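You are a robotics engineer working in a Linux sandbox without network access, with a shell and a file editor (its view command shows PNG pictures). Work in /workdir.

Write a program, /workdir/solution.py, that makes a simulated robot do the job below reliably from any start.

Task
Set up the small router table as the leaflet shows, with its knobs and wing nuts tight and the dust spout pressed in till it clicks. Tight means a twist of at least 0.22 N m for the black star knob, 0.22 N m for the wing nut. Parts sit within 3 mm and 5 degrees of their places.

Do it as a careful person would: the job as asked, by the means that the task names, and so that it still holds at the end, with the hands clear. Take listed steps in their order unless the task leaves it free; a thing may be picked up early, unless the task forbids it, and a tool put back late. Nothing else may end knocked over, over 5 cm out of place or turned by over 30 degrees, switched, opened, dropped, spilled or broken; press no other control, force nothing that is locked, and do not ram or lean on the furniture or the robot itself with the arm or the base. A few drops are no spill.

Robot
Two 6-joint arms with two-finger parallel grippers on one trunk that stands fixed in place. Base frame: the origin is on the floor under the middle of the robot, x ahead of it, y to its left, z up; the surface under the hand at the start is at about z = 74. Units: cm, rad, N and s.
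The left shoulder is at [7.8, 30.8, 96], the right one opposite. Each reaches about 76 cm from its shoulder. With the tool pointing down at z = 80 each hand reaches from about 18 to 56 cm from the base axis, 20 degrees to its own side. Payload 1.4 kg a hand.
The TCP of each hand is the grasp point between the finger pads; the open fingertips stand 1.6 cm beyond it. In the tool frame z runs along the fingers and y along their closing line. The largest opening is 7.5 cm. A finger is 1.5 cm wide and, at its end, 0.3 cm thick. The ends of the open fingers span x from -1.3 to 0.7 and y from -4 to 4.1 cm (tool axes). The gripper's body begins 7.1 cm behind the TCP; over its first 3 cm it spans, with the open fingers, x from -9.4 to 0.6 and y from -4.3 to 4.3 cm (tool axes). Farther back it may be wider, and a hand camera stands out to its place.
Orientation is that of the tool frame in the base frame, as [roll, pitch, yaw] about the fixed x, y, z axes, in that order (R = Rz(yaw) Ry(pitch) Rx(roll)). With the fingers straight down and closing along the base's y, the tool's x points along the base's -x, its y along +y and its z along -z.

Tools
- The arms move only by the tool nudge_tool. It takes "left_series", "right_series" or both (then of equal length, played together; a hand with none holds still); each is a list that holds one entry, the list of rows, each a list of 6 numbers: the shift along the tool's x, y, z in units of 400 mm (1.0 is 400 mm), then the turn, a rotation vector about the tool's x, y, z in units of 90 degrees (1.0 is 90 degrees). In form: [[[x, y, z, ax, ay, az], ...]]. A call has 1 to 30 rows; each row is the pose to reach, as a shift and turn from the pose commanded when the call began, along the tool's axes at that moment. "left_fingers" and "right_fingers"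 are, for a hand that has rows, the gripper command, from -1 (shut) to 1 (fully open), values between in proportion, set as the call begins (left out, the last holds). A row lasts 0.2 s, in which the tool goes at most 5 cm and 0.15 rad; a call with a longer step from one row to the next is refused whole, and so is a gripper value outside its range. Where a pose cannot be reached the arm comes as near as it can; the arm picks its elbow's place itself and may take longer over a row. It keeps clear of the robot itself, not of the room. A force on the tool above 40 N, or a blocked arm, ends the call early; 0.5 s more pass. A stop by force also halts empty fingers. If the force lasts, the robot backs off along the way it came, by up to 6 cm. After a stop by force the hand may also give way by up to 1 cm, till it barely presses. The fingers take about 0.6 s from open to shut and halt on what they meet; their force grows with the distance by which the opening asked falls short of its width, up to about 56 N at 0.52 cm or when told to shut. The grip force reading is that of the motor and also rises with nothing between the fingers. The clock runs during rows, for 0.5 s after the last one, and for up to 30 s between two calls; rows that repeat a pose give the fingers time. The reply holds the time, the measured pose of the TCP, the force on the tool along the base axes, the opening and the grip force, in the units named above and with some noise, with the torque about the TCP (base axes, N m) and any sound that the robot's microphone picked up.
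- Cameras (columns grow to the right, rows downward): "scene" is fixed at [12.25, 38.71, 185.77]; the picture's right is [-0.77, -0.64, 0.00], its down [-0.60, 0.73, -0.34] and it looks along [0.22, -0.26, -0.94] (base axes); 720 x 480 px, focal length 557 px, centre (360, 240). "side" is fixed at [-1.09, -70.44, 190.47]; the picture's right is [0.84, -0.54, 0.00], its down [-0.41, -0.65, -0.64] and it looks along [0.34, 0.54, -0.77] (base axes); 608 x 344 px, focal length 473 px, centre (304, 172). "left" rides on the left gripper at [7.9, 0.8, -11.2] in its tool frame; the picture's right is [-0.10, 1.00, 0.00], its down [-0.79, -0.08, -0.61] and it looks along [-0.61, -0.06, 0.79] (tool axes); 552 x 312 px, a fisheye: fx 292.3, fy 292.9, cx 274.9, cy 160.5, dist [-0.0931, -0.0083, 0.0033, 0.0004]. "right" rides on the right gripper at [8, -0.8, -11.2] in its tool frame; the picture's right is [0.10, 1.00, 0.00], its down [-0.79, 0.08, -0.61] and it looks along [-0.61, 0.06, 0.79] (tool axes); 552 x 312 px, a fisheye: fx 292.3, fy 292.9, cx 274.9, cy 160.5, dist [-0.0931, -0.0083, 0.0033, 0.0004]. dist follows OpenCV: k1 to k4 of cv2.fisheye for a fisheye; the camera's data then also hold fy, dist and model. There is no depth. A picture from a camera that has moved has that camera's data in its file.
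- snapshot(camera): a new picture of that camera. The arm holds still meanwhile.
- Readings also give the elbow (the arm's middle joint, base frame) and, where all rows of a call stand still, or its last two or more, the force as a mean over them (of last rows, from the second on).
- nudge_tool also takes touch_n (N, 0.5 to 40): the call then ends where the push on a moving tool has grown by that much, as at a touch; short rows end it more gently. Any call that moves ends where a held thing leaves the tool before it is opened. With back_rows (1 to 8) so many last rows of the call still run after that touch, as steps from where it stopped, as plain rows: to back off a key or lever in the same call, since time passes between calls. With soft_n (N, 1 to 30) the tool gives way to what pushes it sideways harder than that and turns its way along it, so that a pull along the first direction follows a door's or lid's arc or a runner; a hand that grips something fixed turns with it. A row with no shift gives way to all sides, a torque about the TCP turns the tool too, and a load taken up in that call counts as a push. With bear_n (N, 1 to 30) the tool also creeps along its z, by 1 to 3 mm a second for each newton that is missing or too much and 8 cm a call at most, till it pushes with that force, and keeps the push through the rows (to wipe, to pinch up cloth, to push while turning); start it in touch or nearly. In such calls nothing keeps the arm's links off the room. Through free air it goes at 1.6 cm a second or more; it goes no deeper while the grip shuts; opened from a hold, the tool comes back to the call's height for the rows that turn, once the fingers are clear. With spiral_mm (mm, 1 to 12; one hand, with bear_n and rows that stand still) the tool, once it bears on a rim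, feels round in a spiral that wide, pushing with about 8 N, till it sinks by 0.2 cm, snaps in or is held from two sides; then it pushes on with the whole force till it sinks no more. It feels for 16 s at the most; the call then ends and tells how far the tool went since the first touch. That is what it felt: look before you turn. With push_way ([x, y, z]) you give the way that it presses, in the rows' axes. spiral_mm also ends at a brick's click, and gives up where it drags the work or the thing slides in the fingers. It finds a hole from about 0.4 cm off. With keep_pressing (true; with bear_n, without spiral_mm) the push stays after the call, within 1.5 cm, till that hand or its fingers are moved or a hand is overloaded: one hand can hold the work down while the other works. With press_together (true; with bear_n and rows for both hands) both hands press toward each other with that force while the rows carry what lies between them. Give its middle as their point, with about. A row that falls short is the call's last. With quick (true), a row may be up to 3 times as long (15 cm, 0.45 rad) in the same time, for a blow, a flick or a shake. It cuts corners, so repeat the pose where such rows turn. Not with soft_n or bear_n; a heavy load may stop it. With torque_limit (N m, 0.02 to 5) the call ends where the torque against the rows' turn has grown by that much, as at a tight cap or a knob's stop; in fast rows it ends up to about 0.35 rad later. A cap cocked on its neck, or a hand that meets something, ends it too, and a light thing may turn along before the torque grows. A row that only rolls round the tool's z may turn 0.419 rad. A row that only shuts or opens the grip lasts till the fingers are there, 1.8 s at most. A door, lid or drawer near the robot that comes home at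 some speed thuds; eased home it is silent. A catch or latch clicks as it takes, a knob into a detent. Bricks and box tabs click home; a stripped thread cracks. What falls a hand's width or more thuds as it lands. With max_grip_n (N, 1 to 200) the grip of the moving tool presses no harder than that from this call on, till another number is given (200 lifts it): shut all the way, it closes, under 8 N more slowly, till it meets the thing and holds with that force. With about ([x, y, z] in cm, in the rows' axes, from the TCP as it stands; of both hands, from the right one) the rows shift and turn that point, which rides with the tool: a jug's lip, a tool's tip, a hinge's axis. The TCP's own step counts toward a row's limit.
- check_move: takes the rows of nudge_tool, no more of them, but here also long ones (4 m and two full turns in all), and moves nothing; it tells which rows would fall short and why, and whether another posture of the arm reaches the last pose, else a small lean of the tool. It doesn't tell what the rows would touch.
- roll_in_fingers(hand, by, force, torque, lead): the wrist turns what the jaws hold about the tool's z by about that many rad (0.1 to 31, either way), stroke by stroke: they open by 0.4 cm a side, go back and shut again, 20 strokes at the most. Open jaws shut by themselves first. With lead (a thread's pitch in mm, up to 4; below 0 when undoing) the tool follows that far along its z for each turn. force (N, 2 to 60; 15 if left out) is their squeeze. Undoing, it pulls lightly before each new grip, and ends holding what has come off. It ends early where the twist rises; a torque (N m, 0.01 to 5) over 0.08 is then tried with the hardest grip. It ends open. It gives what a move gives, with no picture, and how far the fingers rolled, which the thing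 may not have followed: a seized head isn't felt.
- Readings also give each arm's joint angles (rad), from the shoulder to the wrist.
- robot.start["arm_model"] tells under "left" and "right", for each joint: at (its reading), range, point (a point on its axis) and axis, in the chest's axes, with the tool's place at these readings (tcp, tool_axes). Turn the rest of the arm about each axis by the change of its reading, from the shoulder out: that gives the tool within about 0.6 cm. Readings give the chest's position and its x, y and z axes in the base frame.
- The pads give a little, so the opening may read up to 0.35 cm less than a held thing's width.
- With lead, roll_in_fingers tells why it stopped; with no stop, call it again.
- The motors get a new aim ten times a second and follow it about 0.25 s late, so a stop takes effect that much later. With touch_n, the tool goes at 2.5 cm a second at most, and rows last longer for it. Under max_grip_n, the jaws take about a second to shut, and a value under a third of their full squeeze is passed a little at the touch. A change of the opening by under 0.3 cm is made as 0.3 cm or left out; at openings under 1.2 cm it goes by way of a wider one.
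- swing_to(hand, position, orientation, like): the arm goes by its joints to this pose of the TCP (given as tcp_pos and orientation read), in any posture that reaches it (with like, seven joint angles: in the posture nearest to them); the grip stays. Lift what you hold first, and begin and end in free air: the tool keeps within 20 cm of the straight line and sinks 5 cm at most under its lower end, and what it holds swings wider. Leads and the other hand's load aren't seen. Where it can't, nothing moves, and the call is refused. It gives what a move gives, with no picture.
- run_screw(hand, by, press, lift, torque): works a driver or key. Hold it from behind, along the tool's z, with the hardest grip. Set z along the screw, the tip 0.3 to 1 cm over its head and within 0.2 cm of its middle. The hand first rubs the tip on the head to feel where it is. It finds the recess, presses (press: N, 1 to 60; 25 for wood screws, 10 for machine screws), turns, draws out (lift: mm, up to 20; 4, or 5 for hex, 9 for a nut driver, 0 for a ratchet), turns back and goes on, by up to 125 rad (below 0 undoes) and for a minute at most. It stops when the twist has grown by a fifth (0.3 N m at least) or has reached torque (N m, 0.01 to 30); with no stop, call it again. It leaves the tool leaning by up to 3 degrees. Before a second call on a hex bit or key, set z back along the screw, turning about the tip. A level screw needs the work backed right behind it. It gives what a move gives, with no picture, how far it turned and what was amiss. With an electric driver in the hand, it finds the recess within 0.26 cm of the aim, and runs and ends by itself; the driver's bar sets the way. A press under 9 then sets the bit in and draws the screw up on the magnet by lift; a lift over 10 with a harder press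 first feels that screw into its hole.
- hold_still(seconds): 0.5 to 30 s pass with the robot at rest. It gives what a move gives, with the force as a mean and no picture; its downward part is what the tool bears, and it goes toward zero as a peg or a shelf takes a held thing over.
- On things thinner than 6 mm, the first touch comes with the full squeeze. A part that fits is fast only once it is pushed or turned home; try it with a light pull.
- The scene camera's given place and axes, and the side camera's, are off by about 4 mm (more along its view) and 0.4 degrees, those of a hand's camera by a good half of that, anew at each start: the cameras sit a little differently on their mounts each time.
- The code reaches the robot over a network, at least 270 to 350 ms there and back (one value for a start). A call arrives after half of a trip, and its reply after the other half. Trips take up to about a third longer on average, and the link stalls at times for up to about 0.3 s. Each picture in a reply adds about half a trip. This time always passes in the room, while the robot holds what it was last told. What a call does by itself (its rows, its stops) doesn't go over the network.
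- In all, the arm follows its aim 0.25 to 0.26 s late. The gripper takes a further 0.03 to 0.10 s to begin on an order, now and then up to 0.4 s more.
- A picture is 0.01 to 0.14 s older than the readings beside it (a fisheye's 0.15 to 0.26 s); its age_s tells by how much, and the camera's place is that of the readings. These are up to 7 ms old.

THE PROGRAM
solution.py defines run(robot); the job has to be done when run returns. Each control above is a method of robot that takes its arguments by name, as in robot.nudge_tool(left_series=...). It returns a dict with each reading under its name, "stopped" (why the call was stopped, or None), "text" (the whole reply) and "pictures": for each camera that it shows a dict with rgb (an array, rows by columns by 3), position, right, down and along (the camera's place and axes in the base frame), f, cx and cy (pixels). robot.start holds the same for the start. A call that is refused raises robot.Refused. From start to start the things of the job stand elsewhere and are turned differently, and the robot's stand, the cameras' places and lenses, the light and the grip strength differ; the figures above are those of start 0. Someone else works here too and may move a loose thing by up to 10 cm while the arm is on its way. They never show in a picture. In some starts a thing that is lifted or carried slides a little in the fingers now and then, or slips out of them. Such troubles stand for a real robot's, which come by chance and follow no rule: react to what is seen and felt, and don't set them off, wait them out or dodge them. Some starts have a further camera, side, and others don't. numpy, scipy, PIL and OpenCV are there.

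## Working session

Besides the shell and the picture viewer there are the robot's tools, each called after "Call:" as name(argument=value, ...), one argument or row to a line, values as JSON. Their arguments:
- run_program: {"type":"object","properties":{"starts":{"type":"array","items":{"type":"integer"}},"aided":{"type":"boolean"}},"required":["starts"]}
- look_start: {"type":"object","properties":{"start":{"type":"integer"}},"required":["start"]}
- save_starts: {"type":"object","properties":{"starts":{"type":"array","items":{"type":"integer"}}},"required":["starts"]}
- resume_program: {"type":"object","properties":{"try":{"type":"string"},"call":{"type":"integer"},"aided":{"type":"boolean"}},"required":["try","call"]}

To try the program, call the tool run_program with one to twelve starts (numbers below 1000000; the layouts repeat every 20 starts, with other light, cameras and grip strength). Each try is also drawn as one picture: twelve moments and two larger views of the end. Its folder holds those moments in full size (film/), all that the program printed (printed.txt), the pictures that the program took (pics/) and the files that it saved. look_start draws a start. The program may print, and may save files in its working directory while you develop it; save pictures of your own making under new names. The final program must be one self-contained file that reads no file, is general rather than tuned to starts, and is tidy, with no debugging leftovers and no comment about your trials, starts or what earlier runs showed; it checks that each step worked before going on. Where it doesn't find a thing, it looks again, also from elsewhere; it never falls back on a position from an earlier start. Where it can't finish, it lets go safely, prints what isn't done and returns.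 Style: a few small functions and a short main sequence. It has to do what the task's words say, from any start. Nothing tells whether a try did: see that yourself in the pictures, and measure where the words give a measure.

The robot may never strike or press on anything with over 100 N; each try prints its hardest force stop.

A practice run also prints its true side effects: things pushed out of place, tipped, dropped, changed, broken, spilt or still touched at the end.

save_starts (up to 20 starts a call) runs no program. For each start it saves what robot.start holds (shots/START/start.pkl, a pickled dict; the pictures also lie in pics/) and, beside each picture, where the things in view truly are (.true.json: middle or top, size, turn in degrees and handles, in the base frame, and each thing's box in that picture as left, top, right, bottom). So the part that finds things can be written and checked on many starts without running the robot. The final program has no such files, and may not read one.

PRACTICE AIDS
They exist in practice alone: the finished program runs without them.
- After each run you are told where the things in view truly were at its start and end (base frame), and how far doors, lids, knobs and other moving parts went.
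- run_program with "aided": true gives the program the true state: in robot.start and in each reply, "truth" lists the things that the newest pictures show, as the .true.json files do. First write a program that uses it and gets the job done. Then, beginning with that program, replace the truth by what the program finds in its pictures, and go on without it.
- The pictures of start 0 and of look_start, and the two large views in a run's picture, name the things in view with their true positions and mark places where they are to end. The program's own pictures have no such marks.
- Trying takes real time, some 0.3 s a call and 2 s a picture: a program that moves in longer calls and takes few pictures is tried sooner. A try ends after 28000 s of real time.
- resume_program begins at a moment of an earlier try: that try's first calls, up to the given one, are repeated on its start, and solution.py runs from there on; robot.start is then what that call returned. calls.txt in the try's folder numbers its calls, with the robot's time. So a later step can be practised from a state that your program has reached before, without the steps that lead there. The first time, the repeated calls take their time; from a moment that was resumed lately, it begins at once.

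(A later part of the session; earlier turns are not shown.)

```bash
cd /workdir; cat src/e_arm.py src/f_kinds.py src/g_find.py
```

```text
class Trouble(Exception):
    """Something that keeps a step from being done as planned."""


class Arm:
    """An arm and what is known of its errors: six joint offsets, the foot's shift and tilt, the camera's mount."""
    STIFFNESS = np.array([80, 80, 80, 10, 10, 10]) * 100  # N cm per rad

    def __init__(self, robot, name):
        self.robot, self.name, start = robot, name, robot.start
        self.foot = shift(*np.add(start['chest position'], [*start['arm_model'][name]['point'][0][:2], 0]))
        self.error = np.r_[.005, .01, .005, np.zeros(7), -.012, np.zeros(7)]
        self.known = within(.012, .01, .015, .05, .035, .04, 1.5, .8, .35, .004, .007, .001, *[.25] * 3, *[.004] * 3)
        self.friction, self.held, self.spurned = FRICTION.copy(), None, []
        self.read(start)
        self.mount = inv(self.foot @ links(self.q)[3]) @ View(start['pictures'][name]).T
        self.aim, self.field = self.q, self.view(start, np.eye(4), 7.5)

    def read(self, reply):
        T = pose(reply[self.name + '_tcp_pos'], Rotation.from_euler('xyz', reply[self.name + '_orientation']))
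        self.q, self.width, self.reply = joints(inv(self.foot) @ T), reply[self.name + '_width'], reply
        if self.held and 'snap' in str(reply.get('heard')):
            self.held.clicked = True

    def angles(self):
        return self.q - PLAY * np.tanh((self.aim - self.q) / .004)

    def base(self):
        return moved(self.foot, self.error[6:12])

    def hand(self):
        """Where the hand truly is."""
        return self.base() @ links(self.angles() + self.error[:6])[3]

    def camera(self, error=None):
        error = self.error if error is None else error
        return moved(self.foot, error[6:12]) @ links(self.angles() + error[:6])[3] @ moved(self.mount, error[12:])

    def doubt(self, T):
        """How far off, as a covariance, the camera may see a thing at T."""
        steps = [between(T, self.camera() @ inv(self.camera(self.error + change)) @ T) for change in np.linalg.cholesky(inv(self.known)).T]
        return np.transpose(steps) @ steps

    def solve(self, T):
        return joints(inv(self.base()) @ T) - self.error[:6]

    def distance(self, points):
        return norm(points[..., :2] - self.base()[:2, 3], axis=-1)

    def bearing(self, point):
        return np.arctan2(*(point - self.foot[:3, 3])[1::-1])

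    def dislike(self, q):
        """A cost for postures like those in which something went wrong."""
        return sum(2 * np.exp(-3 * ((q - other) ** 2).sum(-1)) for other in self.spurned)

    def view(self, reply, hand, width):
        """The picture from the hand's camera, with its true pose and with the gripper masked out."""
        view = View(reply['pictures'][self.name])
        view.T, view.free[-70:, 150:-130] = hand @ moved(self.mount, self.error[12:]), False
        view.blank(gripper(width), hand, 3)
        return view

    def look(self):
        return self.view(self.robot.snapshot(camera=self.name), self.hand(), self.width)

    def learn(self, view, seen, trust, T, doubt):
        """Updates the errors from a thing that the view puts at seen, and that is at T within doubt."""
        weight = np.linalg.cholesky(inv(inv(trust) + inv(within(*np.hypot(doubt, [.08] * 3 + [.003] * 3))))).T
        prior, sight = np.linalg.cholesky(self.known).T, inv(view.T) @ seen
        fit = least_squares(lambda error: np.r_[prior @ (error - self.error), weight @ between(T, self.camera(error) @ sight)],
                            self.error, x_scale=np.diag(self.known) ** -.5)
        log('learn', self.name, round(fit.cost, 1), between(T, seen) * [10, 10, 10, 1e3, 1e3, 1e3])  #dev
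        if fit.cost < 12:
            self.error, self.known = fit.x, fit.jac.T @ fit.jac
        view.T = self.camera()
        return view.T @ sight

    def settle(self):
        """Makes the measured pose the commanded one."""
        T, self.aim = self.foot @ links(self.q)[3], self.q
        with suppress(self.robot.Refused):
            self.read(self.robot.swing_to(hand=self.name, position=T[:3, 3].tolist(),
                                          orientation=Rotation.from_matrix(T[:3, :3]).as_euler('xyz').tolist()))

    def send(self, aims, opening):
        """Commands these joint angles, a row each."""
        aims = np.vstack([self.aim, np.clip(aims, LOW, HIGH)])
        hands = links(aims)[3]
        counts = [int(max(norm(d[:3]) / 4.4, norm(d[3:]) / .13, abs(change).max() / .13)) + 1
                  for d, change in zip(map(between, hands, hands[1:]), np.diff(aims, axis=0))]
        aims = np.vstack([np.linspace(a, b, n + 1)[1:] for a, b, n in zip(aims, aims[1:], counts)])
        fingers = {} if opening is None else {self.name + '_fingers': min(opening / 3.75 - 1, 1)}
        for part in np.array_split(aims, (len(aims) + 29) // 30):
            rows = [(between(np.eye(4), T) / np.repeat([40, pi / 2], 3)).tolist() for T in inv(links(self.aim)[3]) @ links(part)[3]]
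            try:
                self.read(self.robot.nudge_tool(**{self.name + '_series': [rows]}, **fingers))
            except self.robot.Refused as refusal:
                raise Trouble(str(refusal))
            self.aim, reply = part[-1], self.reply
            record(self)  #dev
            if reply['stopped'] or any('out of reach' in key for key in reply):
                log('STOP', {k: v for k, v in reply.items() if k != 'text' and isinstance(v, str)}, rd(self))  #dev
                self.settle()
                raise Trouble(f'the {self.name} arm was stopped')

    def jacobian(self, q):
        hands = links(q + np.vstack([np.zeros(6), 1e-5 * np.eye(6)]))[3]
        return np.array([between(hands[0], T) for T in hands[1:]]).T / 1e-5

    def follow(self, path, push=0 * Z, opening=None):
        """Takes the joints along a path, leading them by their friction and by their give under a load.
        Gives the way that each joint went last."""
        last, way, aims = self.angles(), np.zeros(6), []
        force = push + Z * (self.held.kind.weight if self.held else 0)
        for q in path:
            moving = abs(q - last) > .001
            way, last = np.where(moving, np.sign(q - last), way), np.where(moving, q, last)
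            out = links(q)[2][:2, 3] @ [np.cos(q[0]), np.sin(q[0])] - 24
            up, down = self.friction + np.outer([.0005, .0008], np.eye(6)[1]) * out
            aims.append(q + (up - down) / 2 + way * (up + down) / 2 + force @ self.jacobian(q)[:3] / self.STIFFNESS)
        self.send(aims + aims[-1:], opening)
        log('   follow', self.name, len(path), 'miss', between(self.base() @ links(path[-1] + self.error[:6])[3], self.hand()) * [10, 10, 10, 1e3, 1e3, 1e3])  #dev
        return way

    def straight(self, T, speed):
        """The joints' path that takes the hand straight to T, at about so many cm a row."""
        start = self.hand()
        step = between(start, T)
        shares = eased(max(norm(step[:3]), 30 * norm(step[3:]), 25 * abs(self.solve(T) - self.angles()).max()) / speed)
        return self.solve(np.array([moved(start, step * share) for share in shares]))

    def line(self, T, speed=3):
        """Moves the hand through free air, and learns the joints' friction from how far they fall short."""
        path, start = self.straight(T, speed), self.angles()
        way = self.follow(path) * (abs(path[-1] - start) > .005)
        self.friction += .3 * ((path[-1] - self.angles()) * way).clip(-.01, .01) * [way > 0, way < 0]
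        self.friction = self.friction.clip(.5 * FRICTION, 1.5 * FRICTION)

    def arrive(self, T, tolerance):
        """Sees to it that the hand is at T."""
        for _ in range(3):
            if norm(between(T, self.hand())[:3]) < tolerance:
                return
            self.line(T, 2)
        raise Trouble(f'the {self.name} hand does not get where it should')

    def press(self, T, push=0 * Z, speed=.5):
        """Moves the hand where it meets something, adding a push."""
        self.follow(self.straight(T, speed), push)

    def relax(self):
        self.follow([self.angles()])

    def holds(self):
        """Tells whether what the fingers grip stands a light pull."""
        start = self.hand()
        self.press(shift(z=.8) @ start)
        log('pull', self.hand()[2, 3] - start[2, 3], rd(self))  #dev
        if self.hand()[2, 3] - start[2, 3] > .4:
            return False
        self.press(start)
        return True

    def grip(self, opening):
        try:
            self.send([self.aim] * 2, opening)
        except Trouble:  # the arm sprang back as the fingers let go
            self.send([self.aim] * 2, opening)


def eased(rows):
    t = np.linspace(0, 1, int(1.5 * rows) + 3)[1:]
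    return t * t * (3 - 2 * t)


# ---------------------------------------------------------------- the things of the job

class Kind:
    """A kind of thing: its colour, its turns that change nothing, the ways it can lie (the usual ones first), the ways
    to put it down, where to grip it, how far it slides home, how far the tool may lean for that, its weight, and the
    least share of its edges that a close view shows."""

    def __init__(self, colour, symmetry, rests=((X, 0),), usual=1, downs=(), grips=(), travel=0, lean=.8, weight=0, share=.35):
        self.colour, self.spins = np.array(colour), turn(Z, np.arange(symmetry) * 2 * pi / symmetry)
        self.rests, self.usual = [turn(*rest) for rest in rests], usual
        self.downs = [turn(*down) for down in downs or rests[:min(usual, 2)]]
        self.grips, self.travel, self.lean, self.weight, self.share = grips, travel, lean, weight, share

    def lying(self, rest, step):
        """The poses in which it lies in this way, turned in steps of this angle."""
        return turn(Z, np.arange(0, 6.28 / (len(self.spins) if abs(rest[2, 2]) > .999 else 1), step)) @ rest


# A colour is log(red / green), log(blue / green) and log(green), less the bench's, then how far each may stray.
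# A grip is its middle (x, y, z), the direction in which the fingers close, its width and how poor it is.
WHITE, BLACK = (.23, .16, .8, .13, .15, .5), (.22, .18, -.6, .12, .15, .65)
KINDS = dict(
    table=Kind(WHITE, 1), leaflet=Kind((.25, .05, .7, .16, .25, .55), 1), rack=Kind((.45, -.1, .05, .18, .22, .4), 2),
    stud=Kind(WHITE, 24, grips=[(0, 0, .6, X, .6, 0)]),
    fence=Kind((.29, -.1, .55, .13, .2, .65), 1, travel=2.7, weight=2.5, share=.48,
               grips=[(0, -.8, 2.5, X, 6, 0), (0, -4, 4.45, Y, 1.4, .6), *((x, -4, 3.3, Y, 1.4, 1.5) for x in (-5, 5))]),
    washer=Kind((.23, .16, .68, .13, .15, .65), 24, grips=[(0, 0, .4, X, 2.4, 0)], travel=1.5, share=.27),
    knob=Kind(BLACK, 6, [(X, 0), (X, pi), (X, 1)], grips=[(0, 0, 1.8, X, 3.6, 0)], travel=.7, lean=.3, share=.2),
    spout=Kind(BLACK, 24, [(Y, 0), (Y, 1.65), (Y, pi)], 2, travel=1.2, lean=.2, share=.23,
               grips=[(0, 0, 3.2, Y, 3.4, 0), (0, 0, 2.6, Z, 5.2, 1)]),
    riser=Kind((.46, -.15, .45, .16, .22, .45), 2, grips=[(0, 0, .6, Y, 3.6, 0)], travel=3),
    featherboard=Kind((.42, -.9, .5, .25, .6, .6), 1, grips=[(0, 0, .6, Y, 5.6, 0)], travel=1.8),
    nut=Kind((.23, .13, .1, .13, .2, 1.4), 2, [(X, 0), (X, pi / 2), (X, 1.99)], 3, [(X, .2), (X, pi / 2)], travel=.5, lean=.3, share=.18,
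             grips=[(0, 0, 1.6, X, 3.6, 0), (0, 0, .85, Z, 1.7, 1.5)]),
    guard=Kind((.72, -.55, .05, .3, .75, .7), 1, [(X, .37), (X, 0), (X, -pi / 2), (X, 2.46)], travel=1.2,
               grips=[(x, 1.3, 2.7, Y, 1.4, abs(x) / 9) for x in (-2.2, 0, 2.2)]),
    block=Kind((1, .08, -.3, .45, .22, .7), 2, [(Y, 0), (Y, pi / 2), (Y, .8), (Y, pi), (X, pi / 2)], 3, travel=1.2,
               grips=[(0, 0, 2.5, X, 2.8, 0), (0, 0, 2.5, Y, 4.8, .1)]))

FENCE = shift(0, 5.25, 0)
STEPS = [('fence', FENCE), ('washer', shift(11, 7.15, 1.2)), ('washer', shift(-11, 7.15, 1.2)),
         ('knob', shift(11, 7.15, 2)), ('knob', shift(-11, 7.15, 2)), ('spout', FENCE @ shift(0, -.1, 2.4)),
         ('riser', shift(0, -7.68, 0)), ('featherboard', shift(0, -6.48, 1.2)),
         ('nut', shift(3.5, -7.68, 2.4)), ('nut', shift(-3.5, -7.68, 2.4)),
         ('guard', FENCE @ shift(0, -5.3, 3.6)), ('block', shift(-12.5, -3.2, -1.2))]
THREADS = dict(knob=.125, nut=.09)  # their pitches
STUDS = np.array([(3.5, -7.68, 1.4), (-3.5, -7.68, 1.4), (11, 7.15, 1.3), (-11, 7.15, 1.3)])


class Thing:
    """Something on the bench or, with T in the hand's frame, in a hand. The score tells how clearly it was seen."""
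    fast = clicked = False  # on its way home, it no longer comes off; it has clicked home
    turned = 0  # how far it has been screwed on

    def __init__(self, name, T, score=1):
        self.name, self.T, self.score, self.body, self.kind = name, T, score, SHAPES[name], KINDS.get(name)

    def middle(self):
        return self.body.middle(self.T)

    def on_top(self):
        return self.middle()[2] > TOP - 1

    def without(self, unwanted):
        """The thing without those of its solids whose corners are unwanted."""
        rest = Thing(self.name, self.T)
        rest.body = Body(1)
        for corners in self.body.corners:
            if not unwanted(corners):
                rest.body.solid(corners)
        return rest

    def gaps(self, points, radii=0):
        return gaps_to([self], points, radii)


def gaps_to(things, points, radii=0, most=4):
    """How far these balls are from the nearest of the things, up to so much."""
    def near(chosen, corners):
        for column, low, high in zip(columns[::-1], corners.min(0)[::-1], corners.max(0)[::-1]):
            chosen = chosen[abs(column[chosen] - (low + high) / 2) - radii[chosen] < (high - low) / 2 + most]
        return chosen

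    columns, radii = points.reshape(-1, 3).T.copy(), np.broadcast_to(radii, points.shape[:-1]).ravel()
    gaps, every = np.full(len(radii), most, float), np.arange(len(radii))
    for thing in things:
        about = near(every, at(thing.T, np.vstack(thing.body.corners)))
        for planes, corners in zip(thing.body.solids, thing.body.corners) if len(about) else ():
            chosen, planes = near(about, at(thing.T, corners)), planes @ inv(thing.T)
            gaps[chosen] = np.minimum(gaps[chosen], (planes[:, :3] @ columns[:, chosen] + planes[:, 3:]).max(0) - radii[chosen])
    return gaps.reshape(points.shape[:-1])


class Shop:
    """The arms, the steps still to do and all that is known to be about."""

    def __init__(self, robot):
        self.robot, self.arms, self.steps = robot, [Arm(robot, 'left'), Arm(robot, 'right')], list(STEPS)
        self.things, self.table, self.bench, self.cameras = [Thing('trunk', np.eye(4))], None, None, {}
        self.begun = False  # the next part has been at its place

    def others(self, *these):
        return [thing for thing in self.things if thing not in these]

    def named(self, *names):
        return [thing for thing in self.things if thing.name in names]

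    def loose(self):
        return self.named(*dict(STEPS))

    def lacking(self, least=-2):
        """The names of the things that are not known with more than this score."""
        wanted = Counter(['rack'] + [name for name, _ in self.steps])
        return list((wanted - Counter(thing.name for thing in self.things if thing.score > least)).elements())

    def nearest(self, point):
        return min(self.arms, key=lambda arm: arm.distance(point))

    def cover(self, thing):
        """What may hide the thing in a picture."""
        held = [(arm.held.body, arm.hand() @ arm.held.T) for arm in self.arms if arm.held and arm.held is not thing]
        return held + [(other.body, other.T) for other in self.others(thing) if other.kind]


# ---------------------------------------------------------------- finding things

LYING, ASTRAY = within(.5, .5, .15, .02, .02, .07), within(.6, .6, .4, .1, .1, .12)  # how well a part's pose is known


def tints(view):
    """Each pixel's colour against the bench's, and where the bench shows."""
    logs = np.log(view.rgb + 8) @ np.array([[1, 0, 0], [-1, -1, 1], [0, 1, 0]], 'f4')
    green = view.free & (logs[..., 0] < -.08) & (logs[..., 1] < -.05)
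    logs -= np.median(logs[green], 0) if green.any() else 0
    logs[logs[..., 2] < -1.35] = BLACK[:3]
    return logs, green


def plane(low, high, z, cell):
    return np.dstack(np.meshgrid(*(np.arange(a, b, cell) for a, b in zip(low, high)), z))


def bench_outline(view):
    points = plane((10, -70), (90, 110), BENCH, .5)
    green = sample(tints(view)[1].astype('u1'), view.pixel(points), cv2.INTER_NEAREST)
    return cv2.convexHull(points[cv2.morphologyEx(green, cv2.MORPH_OPEN, np.ones((9, 9))) > 0][:, :2].astype('f4'))[:, 0]


def silhouette(eye, body, T, cell):
    """The body as seen from eye, on the plane through its middle, and a rim round it."""
    middle, mask = body.middle(T), np.zeros((52, 52), 'u1')
    for patch in body.patches:
        rays = at(T, patch) - eye
        points = eye + rays * (middle[2] - eye[2]) / rays[:, 2:] - middle
        cv2.fillConvexPoly(mask, cv2.convexHull(((points[:, :2] / cell + 26) * 8).clip(-9e3, 9e3).astype('i4')), 1, cv2.LINE_8, 3)
    return mask.ravel(), (cv2.dilate(mask, np.ones((7, 7))) - mask).ravel()


def rough_fits(view, body, crops, ray, poses, cell):
    """The best of these poses for the blot at the end of a ray, and the best the other way round: scores, shares and
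    poses. The crops hold how like the body's colour and how well seen the plane is, for 25 by 25 shifts."""
    eye, middles = view.T[:3, 3], body.middle(poses)
    poses = shift(*(eye + ray * (middles[:, 2:] - eye[2]) / ray[2] - middles).T) @ poses
    masks = np.array([silhouette(eye, body, T, cell) for T in poses], 'f4').T
    (fill, seen), (spill, around) = (crops @ (masks[:, k] / (masks[:, k].sum(0) + 1)) for k in (0, 1))
    scores = fill / np.maximum(seen, .75) * (1 - spill / np.maximum(around, .75) - .5 * (.75 - around).clip(0))
    poses, scores = shift(*(np.array(np.divmod(scores.argmax(0), 25)[::-1]) - 12) * cell) @ poses, scores.max(0)
    best, reaches = np.argsort(-scores)[:4 if view.k else 2], np.geomspace(max(3, 1.3 * cell * view.f[0] / norm(ray)), 1, 5)
    for half in {0, len(poses) // 2}:
        fits = [(scores[k], *refine(view, body, poses[k], LYING, reaches=reaches)[1::-1]) for k in (best + half) % len(poses) if scores[k] > .25]
        yield from sorted(fits, key=merit)[-1:]


def merit(fit):
    return fit[0] * (.3 + .7 * fit[1])


def candidates(view, name, area, ground, hints):
    """Things of this kind that the view may show in an area: found by colour and outline, fitted by their edges."""
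    body, kind, found = SHAPES[name], KINDS[name], []
    like = view.free / (1 + (((tints(view)[0] - kind.colour[:3]) / kind.colour[3:]) ** 2).sum(-1) ** 3)
    if ground == TOP and name == 'washer':  # white on white shows only by its edges
        like = view.free * (view.distances.min(0) < 2)
    hints = [hint.T[None] for hint in hints if hint.name == name]
    rests, cell = hints + [body.resting(kind.lying(rest, pi / 18), ground) for rest in kind.rests], body.size() / 36
    points = plane(area.min(0) - 39 * cell - 2, area.max(0) + 39 * cell + 2, body.middle(rests[len(hints)][0])[2], cell)
    layers = [sample(layer.astype('f4'), pixels) for pixels in [view.pixel(points)] for layer in (like, view.free)]
    soft = cv2.GaussianBlur(layers[0] * (inside(area, points) > -1.5), (0, 0), 7)
    for row, column in np.argwhere((soft == cv2.dilate(soft, np.ones((15, 15)))) & (soft > .1)):
        window = [layer[row - 38:row + 38, column - 38:column + 38] for layer in layers]
        window[0] = np.maximum(window[0], binary_fill_holes(window[0] > .5) * window[1])
        crops = np.lib.stride_tricks.sliding_window_view(window, (52, 52), (1, 2)).reshape(2, 25 * 25, -1)
        fits = [(score * (1 if rest < len(hints) + kind.usual else .8), share, T) for rest, poses in enumerate(rests)
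                for score, share, T in rough_fits(view, body, crops, points[row, column] - view.T[:3, 3], poses, cell)]
        for n, (score, _, T) in enumerate(sorted(fits, key=merit)[:-5:-1] if view.k else ()):  # it may lean on something
            if not n or score > .45 and max(fits, key=merit)[1] < .75:
                fits.append((score, *locate(view, body, T, LYING, ASTRAY)[1::-1]))
        found += [Thing(name, fit[2], merit(fit)) for fit in sorted(fits, key=merit)[-1:]]
        if fits: found[-1].dev = max(fits, key=merit)[:2]  #dev
    return found


def covers(view, thing, other):
    eye = view.T[:3, 3]
    return thing.body.hides(at(inv(thing.T), eye), at(inv(thing.T), [eye + 2 * (other.middle() - eye)]), 0)[0]


def find(view, names, area, ground=BENCH, hints=()):
    """The things of these names (one name for each) that the view shows. Hints are things as they lay before."""
    found, names = [], list(names)
    for thing in sorted((c for name in set(names) for c in candidates(view, name, area, ground, hints)), key=lambda c: -c.score):
        rivals = [other for other in found if other.name != 'rack' or thing.score < .4]
        if thing.score > .25 and thing.name in names and not any(covers(view, thing, o) or covers(view, o, thing) for o in rivals):
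            names.remove(thing.name)
            found.append(thing)
    return found
```

```bash
cd /workdir; cat src/h_plan.py src/i_see.py
```

```text
# ---------------------------------------------------------------- planning

LEAD = 1.8  # how much wider than a grip the fingers open
PLUMB = unit(np.array([-4.4, 0, -24]))  # the way from the TCP to the wrist, in the hand's frame
SIGHT = np.geomspace([1, 1e-3, -1], [8, 1e-3, -14], 10)  # the camera's line of sight


def clearances(arm, q, balls, things, most=4):
    """For each posture, the least gap from the arm and its balls to the things, and that to the bench."""
    _, elbow, wrist, hand = (arm.base() @ T for T in links(q + arm.error[:6]))
    points = np.concatenate([at(hand, balls[:, :3]), at(wrist, [[0, 0, 0]]), at(elbow, [[0, 0, 11], [0, 0, 18]])], -2)
    radii = np.r_[balls[:, 3], 4, 4, 4]
    return gaps_to(things, points, radii, most).min(-1), (points[..., 2] - radii).min(-1) - BENCH


def strain(q):
    """How awkward postures are: near the joints' ends or near full stretch."""
    room = np.minimum(q - LOW, HIGH - q)
    return np.where(room.min(-1) < .025, np.inf, (60 * (.12 - room).clip(0) ** 2).sum(-1) + 20 * (.85 - q[..., 2]).clip(0) ** 2)


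def grasps(part):
    """The hand's poses in the part's frame, with their widths and costs."""
    found = []
    for *middle, way, width, cost in part.kind.grips:
        pitches = np.arange(-35, 35)[:70 // len(part.kind.spins) + 1 if way is Z else None] * .09
        for flip in (0, pi)[:1 + (len(part.kind.spins) == 1 or way is Z)]:
            G = shift(*middle) @ turn(np.cross(Y, way), pi / 2) @ turn(Z, flip) @ DOWN @ turn(Y, pitches) @ shift(.1, 0, -.9)
            balls = gripper_balls(width + .6)
            gaps = Thing(part.name, np.eye(4)).gaps(at(G, balls[:, :3]), balls[:, 3])
            found += [(g, width, cost) for g in G[gaps.min(1) > 0]]
    return [np.array(column) for column in zip(*found)]


def hands_at(part, T, G):
    """The hand's poses for grasps G of the part at T, raised till the fingertips clear what it rests on."""
    hands = T @ G
    return shift(z=(part.body.floor(T) + .05 - at(hands, TIPS)[..., 2].min(-1)).clip(0)) @ hands


def grasp_costs(arm, part, poses, things, choice, rise=0):
    """The costs of taking the part and those of putting it down, each by pose, by spin of the part and by grasp.
    With rise, the part must come down so far."""
    G, widths, poor = choice
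    poses = poses[:, None] @ part.kind.spins
    up = np.einsum('psi,gij->psgj', poses[..., 2, :3], G[:, :3, :3])
    costs, lean = np.full(up.shape[:3], np.inf), np.arccos((up @ PLUMB).clip(-1, 1))
    p, s, g = np.nonzero((lean < (part.kind.lean if rise else 1.1)) & (abs(up[..., 1]) < .55))
    hands = hands_at(part, poses[p, s], G[g])
    q = arm.solve(hands)
    cost = strain(q) + poor[g] + lean[p, s, g] ** 2 * (12 if rise else 1) + 3 * up[p, s, g, 1] ** 2
    cost += strain(arm.solve(shift(z=rise) @ hands @ shift(z=-4))) + strain(arm.solve(shift(z=rise + 2) @ hands @ shift(z=-1)))
    cost += .3 * (q[:, 5] + .2).clip(0) * (rise and part.name in THREADS) + arm.dislike(q)
    cost += 3 * (gaps_to(things, at(hands, SIGHT), 0, .3).min(1) < .3)
    for width in set(widths):
        chosen = np.isfinite(cost) & (widths[g] == width)
        if chosen.any():
            balls = gripper_balls(min(width + LEAD * .7, 7.5))
            gap, bench = clearances(arm, q[chosen], np.vstack([balls, balls[32:] - [0, 0, 4, 0]]), things, 1)
            cost[chosen] += np.where((gap < 0) | (bench < -.2), np.inf, 2 * (1 - gap).clip(0) ** 2 + 5 * (-bench).clip(0))
    costs[p, s, g] = cost
    return np.array([costs + 15 * (.55 - up @ unit(SIGHT[-1])).clip(0) ** 2, costs])  # a flat view tells little


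def stages(shop, part, things):
    """Free poses where the part may be put down: in reach of the left arm, of both arms, and of the right one."""
    lying = np.vstack([part.kind.lying(down, pi / 8) for down in part.kind.downs])
    spots = plane(shop.bench.min(0), shop.bench.max(0), BENCH + 1, 2.5).reshape(-1, 3)
    spots = spots[(gaps_to(things, spots) > 2.5) & (inside(shop.bench, spots) > 3.5) & (spots[:, 0] < 62)]
    poses = part.body.resting(shift(*np.moveaxis(spots[:, None] - part.body.middle(lying), -1, 0)) @ lying)
    points = at(poses, part.body.edges[::len(part.body.edges) // 30, :3])
    room = np.minimum(gaps_to(things, points), inside(shop.bench, points) - 1).min(2)
    left, right = ((abs(arm.distance(spots) - 40) - 6).clip(0) for arm in shop.arms)
    chosen = [shop.table.T @ shift(x) @ turn(Z, [0, pi] * (part.name == 'fence')) for x in (-4, 4)]  # between the studs
    for far in (left, np.maximum(left, right)) * 6 + (right,) * 2:
        best = (room.max(1) - .04 * far ** 2 - 99 * (room.max(1) < 1.5)).argmax()
        chosen.append(poses[best][room[best] > 1.5])
        room[norm(spots - spots[best], axis=1) < 4] = 0
    return np.vstack(chosen)


def first_leg(shop, part, goal, keep_off=(), ignored=()):
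    """The cheapest way to the goal, by the bench if need be; without a goal, to any free spot. Gives the first arm,
    its grasp, the width, where the part goes and whether that is the goal; or None."""
    things, choice = shop.others(part, *ignored), grasps(part)
    poses = np.array([part.T, *stages(shop, part, things + list(keep_off))])
    costs = np.array([grasp_costs(arm, part, poses, things, choice) for arm in shop.arms])
    left = np.zeros(len(poses))
    if goal is not None:
        final = grasp_costs(shop.arms[0], part, goal[None], things, choice, part.kind.travel)
        costs, poses = np.concatenate([costs, [final, final + np.inf]], 2), np.vstack([poses, [goal]])
        left = np.r_[left + np.inf, 0]
    takes, puts = costs.min(3).swapaxes(0, 1)
    for _ in range(4):
        onward = puts + left[:, None] + 1.5
        left = np.minimum(left, (takes + onward[:, 1:].min(1, initial=np.inf, keepdims=True)).min((0, 2)))
    total = takes[:, :1] + onward[:, 1:]
    if np.isinf(total.min(initial=np.inf)):
        log('plan', part.name, 'NONE', part.middle(), 'take', takes[:, 0].min(1), 'goal', puts[0, -1].min(), len(poses))  #dev
        return None
    a, stage, g = np.unravel_index(total.argmin(), total.shape)
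    take, put = part.kind.spins[costs[a, [0, 1], [0, stage + 1], :, g].argmin(1)]
    log('plan', part.name, part.middle()[:2], len(poses), 'cost', total.min().round(1), shop.arms[a].name, 'first', takes[a, 0, g].round(1), 'to', 'goal' if goal is not None and stage == len(poses) - 2 else poses[stage + 1][:2, 3], puts[a, stage + 1, g].round(1), 'lean', *(np.degrees(np.arccos(max(-1, min(1, -(T @ choice[0][g])[2, 2])))).round() for T in (part.T @ take, poses[stage + 1] @ put)))  #dev
    return shop.arms[a], take @ choice[0][g], choice[1][g], poses[stage + 1] @ put @ inv(take), goal is not None and stage == len(poses) - 2


def curve(knots, t):
    return np.c_[(1 - t) ** 3, 3 * t * (1 - t) ** 2, 3 * t * t * (1 - t), t ** 3] @ knots


def route(shop, arm, end):
    """Joint angles along a short way to the end that keeps the hand, and what it holds, clear of the things."""
    start, rng, balls = arm.angles(), np.random.default_rng(0), gripper_balls(arm.width)
    if arm.held:
        outline = at(arm.held.T, arm.held.body.edges[::9, :3])
        balls = np.vstack([balls, np.c_[outline, np.full(len(outline), .1)]])
    knots = np.tile([start, start, end, end], (70, 1, 1))
    knots[:, 1:3] += np.array([[1], [-1]]) * (end - start) * rng.uniform(0, .4, (70, 2, 1)) ** 1.5
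    knots[1:, 1:3, 1:4] += rng.uniform(0, 1, (69, 2, 1)) * (rng.normal([.1, 1.2, 1.1], .25, (69, 2, 3)) - knots[1:, 1:3, 1:4])
    for spread in (.15, .1, .1, .05, .05):
        knots[:, 1:3] = knots[:, 1:3].clip(LOW + .05, HIGH - .05)
        paths = curve(knots, np.r_[0, eased(11)])
        gaps = np.minimum(*clearances(arm, paths, balls, shop.things))
        lengths = norm(np.diff(paths, axis=1) * [45, 45, 35, 25, 25, 25], axis=2).sum(1)
        costs = lengths + 10 * ((3.5 - gaps).clip(0) ** 2).sum(1) + 300 * (.8 - gaps).clip(0).sum(1)
        if arm.held:
            costs += 5 * (3 - inside(shop.bench, (arm.foot @ links(paths)[3])[..., :3, 3])).clip(0).sum(1)
        best = costs.argmin()
        chosen, gaps, length = knots[best].copy(), gaps[best], lengths[best]
        if gaps[3:-3].min() > 2.5 and not arm.held:
            break
        knots[:] = chosen
        knots[1:, 1:3] += rng.normal(0, spread, (69, 2, 6))
    log('route', arm.name, (arm.foot @ links(end)[3])[:3, 3], 'len', length.round(), 'gap', gaps[[0, -1]], gaps[1:-1].min().round(1))  #dev
    if gaps.min() < min(0, gaps[0]) - .2 or np.minimum(end - LOW, HIGH - end).min() < -.03:
        raise Trouble(f'there is no free way for the {arm.name} arm')
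    return curve(chosen, eased(length / 4.5))


def park(shop, arm):
    q = np.array([np.sign(arm.foot[1, 3]) * 1.4, .1, 1.55, 1.4, 0, 0])
    if abs(arm.angles() - q).max() > .2:
        arm.follow(route(shop, arm, q))


def travel(shop, arm, T, opening=None):
    """Takes the hand to T, with the other arm out of the way."""
    park(shop, shop.arms[arm is shop.arms[0]])
    arm.width = min(opening or arm.width, 7.5)
    arm.follow(route(shop, arm, arm.solve(T)), opening=opening)


def viewpoint(shop, arm, points, distance, posture=None):
    """A pose of the hand from which its camera sees the points from about so far: steeply, or with this roll and lean."""
    rolls, leans, sides, far, down = combinations(np.arange(-4, 5) * .42, np.arange(-1, 6) * .19, (-.4, 0, .4), np.arange(7) * 3 + distance, (.33, .5))
    middle = points.mean(0)
    hands = shift(*middle) @ turn(Z, arm.bearing(middle) + sides) @ turn(Y, -leans) @ DOWN @ turn(Z, rolls)
    hands = hands @ shift(far * np.sin(down) - 8, 0, 11.2 - far * np.cos(down))
    q, eyes = arm.solve(hands), (hands @ arm.mount)[:, :3, 3]
    cost = strain(q) + arm.dislike(q) + far / 12 + sides ** 2 + 4 * (1 - arm.field.shows(at(inv(hands), points)).mean(1))
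    cost += (rolls - posture[0]) ** 2 + 3 * (leans - posture[1]) ** 2 if posture else .1 * rolls ** 2 - 5 * unit(eyes - middle)[:, 2]
    cost += (3 - np.minimum(*clearances(arm, q, gripper_balls(7.5), shop.things))).clip(0) ** 2 * 3
    for thing in shop.named('table', 'leaflet', 'fence'):
        if thing.gaps(middle) > .3:
            cost += 5 * thing.body.hides(at(inv(thing.T), middle), at(inv(thing.T), eyes), -.5)
    return hands[cost.argmin()]


# ---------------------------------------------------------------- keeping track of the things

SURE, FAIR = .45, .4  # the scores of a thing that was seen clearly, and of one that is most likely true


def note(shop, view, area, below=2):
    """Replaces the parts in an area that the view should show, if their score is below this, by those it does show."""
    shot('note', view, shop.things[0], None)  #dev
    for thing in shop.named('table', 'leaflet'):
        view.blank(thing.body, thing.T)
    former = [part for part in shop.loose() if not part.on_top() and part.score < below * (
        inside(area, part.middle()) > 0 and view.shows(at(part.T, part.body.edges[:, :3])).mean() > .8)]
    shop.things = shop.others(*former)
    for part in shop.loose():
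        view.blank(part.body, part.T)
    names = [name for name, _ in shop.steps] + ['rack'] if below > SURE else shop.lacking()
    hints = former if view.k else []
    found = [thing for thing in find(view, names, area, hints=hints) if thing.score > SURE - .1 * any(thing.name == hint.name for hint in hints)]
    for _ in range(2):
        for thing in found:
            if thing.name != 'rack' or not shop.named('rack'):
                shop.things.append(thing)
            view.blank(thing.body, thing.T)
            log('   noted', thing.name, thing.middle(), round(thing.score, 2), np.array(thing.dev), off(thing.name, thing.T))  #dev
        found = find(view, shop.lacking(), area)


def place_table(shop, view, camera):
    """Finds the table in a fixed camera's view; the first time, the view is set right by it."""
    poses = [level(seen.T, shift(z=TOP)) for seen in find(view, ['table'], shop.bench) if seen.score > SURE]
    if poses and not shop.table:
        shop.table = Thing('table', poses[0])
        shop.things.append(shop.table)
    if shop.table:
        table, trust = shop.table, within(2, 2, .6, .007, .007, .1)
        poses = [table.T] + [T @ turn(Z, pi * (T[:3, 0] @ table.T[:3, 0] < 0)) for T in poses]
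        seen, share, _ = max((locate(view, table.body, T, trust, trust) for T in poses), key=lambda fit: fit[1])
        log('table seen', camera, round(share, 2), between(table.T, seen))  #dev
        if share > .5 and camera not in shop.cameras:
            view.T = shop.cameras[camera] = table.T @ inv(seen) @ view.T
        elif share > .5 and camera == 'scene' and norm(between(seen, table.T) * [1, 1, 0, 0, 0, 15]) > .7:
            table.T = level(seen, table.T)


def survey(shop):
    """Looks over the bench with the fixed cameras."""
    for arm in shop.arms:
        park(shop, arm)
    for camera, below in (('scene', 2), ('side', SURE)):
        if camera in shop.robot.start['pictures']:
            view = View(shop.robot.snapshot(camera=camera)['pictures'][camera])
            view.T = shop.cameras.get(camera, view.T)
            shop.bench = bench_outline(view) if shop.bench is None else shop.bench
            place_table(shop, view, camera)
            if camera in shop.cameras:
                view.blank(shop.table.body, shop.table.T)
                for leaflet in find(view, ['leaflet'], shop.bench):
                    if leaflet.score > SURE and (camera == 'scene' or not shop.named('leaflet')):
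                        shop.things = shop.others(*shop.named('leaflet')) + [leaflet]
                note(shop, view, work_area(shop), below)
    if not shop.named('leaflet'):
        raise Trouble('the router table and its leaflet are not to be seen')


def work_area(shop):
    """The part of the bench that belongs to this job."""
    near = oblong(0, 100, *(shop.table.T[1, 3] + [-70, 58]))
    return cv2.intersectConvexConvex(shop.bench.astype('f4'), near.astype('f4'))[1][:, 0]


def sight_table(shop, arm, view, doubt=.1):
    """Places the table in the view, and learns from it; it may have moved by doubt. Gives its pose, or None."""
    table, spread = shop.table, np.array([doubt, doubt, .01, 0, 0, doubt / 12])
    loosely = inv(2 * arm.doubt(table.T) + inv(within(*np.hypot(1.5 * spread, [.3] * 3 + [.01] * 3))))
    seen, share, trust = locate(view, table.body, table.T, loosely, loosely, shop.cover(table))
    log('table', arm.name, 'share', round(share, 2), 'sd', np.diag(inv(trust)) ** .5 * [10, 10, 10, 1e3, 1e3, 1e3])  #dev
    shot('table', view, table, seen)  #dev
    if share > .6:
        seen = arm.learn(view, seen, trust, table.T, spread)
        table.T = level(seen, table.T) if doubt else table.T
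        return seen


def look_at_table(shop, arm, doubt, posture=(0, 0)):
    middle = shop.table.T[:3, 3]
    travel(shop, arm, viewpoint(shop, arm, middle + unit(arm.foot[:3, 3] - middle) * [[4, 4, 0]], 22, posture), 7.5)
    return sight_table(shop, arm, arm.look(), doubt) is not None


def calibrate(shop, arm):
    """Learns the arm's errors from looking at the table in several postures."""
    postures = (0, 0), (1.2, 0), (1.2, .5), (0, .55), (-1.2, .5), (-1.2, 0)
    if sum(look_at_table(shop, arm, 0, posture) for posture in postures) < 2:
        raise Trouble(f'the {arm.name} camera does not find the table')


def look_at(shop, points, radius, distance):
    point = points.mean(0)
    arm = shop.nearest(point)
    travel(shop, arm, viewpoint(shop, arm, points, distance), 7.5)
    note(shop, arm.look(), cv2.intersectConvexConvex(work_area(shop), ring(radius, *point[:2]).astype('f4'))[1][:, 0])
    return arm


def search_top(shop, name):
    """Looks for a part that has fallen on the router table's top. Gives it, or None."""
    arm, table = shop.arms[0], shop.table
    for x in (-8, 8):
        travel(shop, arm, viewpoint(shop, arm, at(table.T, np.c_[ring(9, x), np.zeros(20)]), 22), 7.5)
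        view = arm.look()
        sight_table(shop, arm, view)
        view.blank(table.without(lambda corners: corners[:, 2].min() < -8).body, table.T)
        shot('top', view, shop.things[0], None)  #dev
        for part in find(view, [name], at(table.T, table.body.corners[0])[:, :2], TOP):
            log('   on top', part.name, part.middle(), round(part.score, 2), np.array(part.dev), off(part.name, part.T))  #dev
            if part.score > SURE:
                shop.things.append(part)
                return part


def examine(shop, part):
    """Looks at a part from close by. Gives it as it is seen now, or None."""
    if part.on_top():
        return part if part.score > 0 else shop.things.remove(part) or search_top(shop, part.name)
    point, size = part.middle(), part.body.size()
    log('examine', part.name, point)  #dev
    part.score = -1
    arm = look_at(shop, point + 1.2 * (at(part.T, part.body.edges[::7, :3]) - point), 8 + size / 4, 16 + size / 3)
    near = [thing for thing in shop.named(part.name) if norm(thing.middle() - point) < 11]
    if not near:
        arm.spurned.append(arm.q)
    return min(near, key=lambda thing: norm(thing.middle() - point), default=None)


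def check_doubts(shop):
    for part in shop.loose():
        if 0 < part.score < FAIR and part in shop.things:
            with suppress(Trouble):
                examine(shop, part)


def take_stock(shop, names):
    """Goes over the bench with the hands' cameras while one of these parts is lacking or in doubt."""
    check_doubts(shop)
    area = work_area(shop)
    points = plane(area.min(0) + 7, area.max(0), BENCH + 1, 13).reshape(-1, 3)
    for point in points[(gaps_to(shop.named('table', 'leaflet'), points) > -4) & (inside(area, points) > 0)]:
        if set(names) & set(shop.lacking(FAIR)) and shop.nearest(point).distance(point) < 78:
            log('sweep', point, shop.lacking(FAIR))  #dev
            with suppress(Trouble):
                look_at(shop, np.c_[ring(6, *point[:2]), np.full(20, point[2])], 15, 25)


def confirm(shop, name, least):
    """The nearest part of this kind that proves true from close by, or None. What lies on it is moved away first."""
    for part in sorted(shop.named(name), key=lambda part: (part.score < FAIR, shop.arms[0].distance(part.middle()))):
        score, seen = part.score, examine(shop, part)
        over = [other for other in shop.loose() if other is not seen and other.gaps(part.middle()) < 2]
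        if over and not (seen and seen.score > SURE):
            stow(shop, over[0], [Thing(name, shift(x, y) @ part.T) for x, y in ring(4, n=6)])
            seen = examine(shop, part)
        if seen and max(score, seen.score) > least:
            return seen


def seek(shop, name):
    """A part of this kind, seen from close by. If there is none where it was, it is looked for farther and farther."""
    part = confirm(shop, name, FAIR)
    for search in (lambda: survey(shop), lambda: search_top(shop, name), lambda: take_stock(shop, [name])):
        if not part:
            search()
            part = confirm(shop, name, FAIR)
    part = part or confirm(shop, name, -2)
    if not part:
        raise Trouble(f'no {name} is to be found')
    return part


def sight_part(shop, arm, part):
    """Places a lying part more exactly, from where the hand is."""
    view = arm.look()
    seen, share, trust = locate(view, part.body, part.T, within(.35, .35, .15, .015, .015, .06), ASTRAY, shop.cover(part))
    log('part', part.name, 'share', round(share, 2), 'moved', between(part.T, seen) * [10, 10, 10, 57, 57, 57], 'truth', off(part.name, seen))  #dev
    shot('part', view, part, seen)  #dev
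    if share < part.kind.share:
        part.score = -1
        raise Trouble(f'the {part.name} is not where it was')
    rest = min((level(seen, rest) for rest in part.kind.rests), key=lambda T: norm(between(T, seen)[3:]))
    seen = arm.learn(view, seen, trust, part.body.resting(rest), [9, 9, 99 if part.on_top() else .15, .05, .05, 9])
    rest = level(seen, rest)
    part.T = shift(*part.body.middle(seen) - part.body.middle(rest)) @ rest if norm(between(rest, seen)[3:]) < .12 else seen


def sight_held(arm, view):
    """Places the held part in the hand, where it may have slid."""
    part, hand = arm.held, arm.hand()
    axes = np.kron(np.eye(2), hand[:3, :3])
    firm, loose = (axes @ within(*spread) @ axes.T for spread in ((.15, .1, .12, .012, .03, .012), (.5, .1, .4, .015, .15, .015)))
    seen, share, _ = locate(view, part.body, hand @ part.T, firm, loose, prior=hand @ part.gripped)
    log('held', part.name, 'share', round(share, 2), 'moved', between(part.T, inv(hand) @ seen) * [10, 10, 10, 57, 57, 57], 'truth', off(part.name, seen), 'w', arm.width)  #dev
    shot('held', view, part, seen)  #dev
    if share < part.kind.share or arm.width < .6:
        raise Trouble(f'the {part.name} is not in the hand as it should be')
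    part.T = inv(hand) @ seen
    if norm(between(part.T, part.gripped) * [1, 1, 1, 3, 3, 3]) > .35:
        part.gripped = part.T
```

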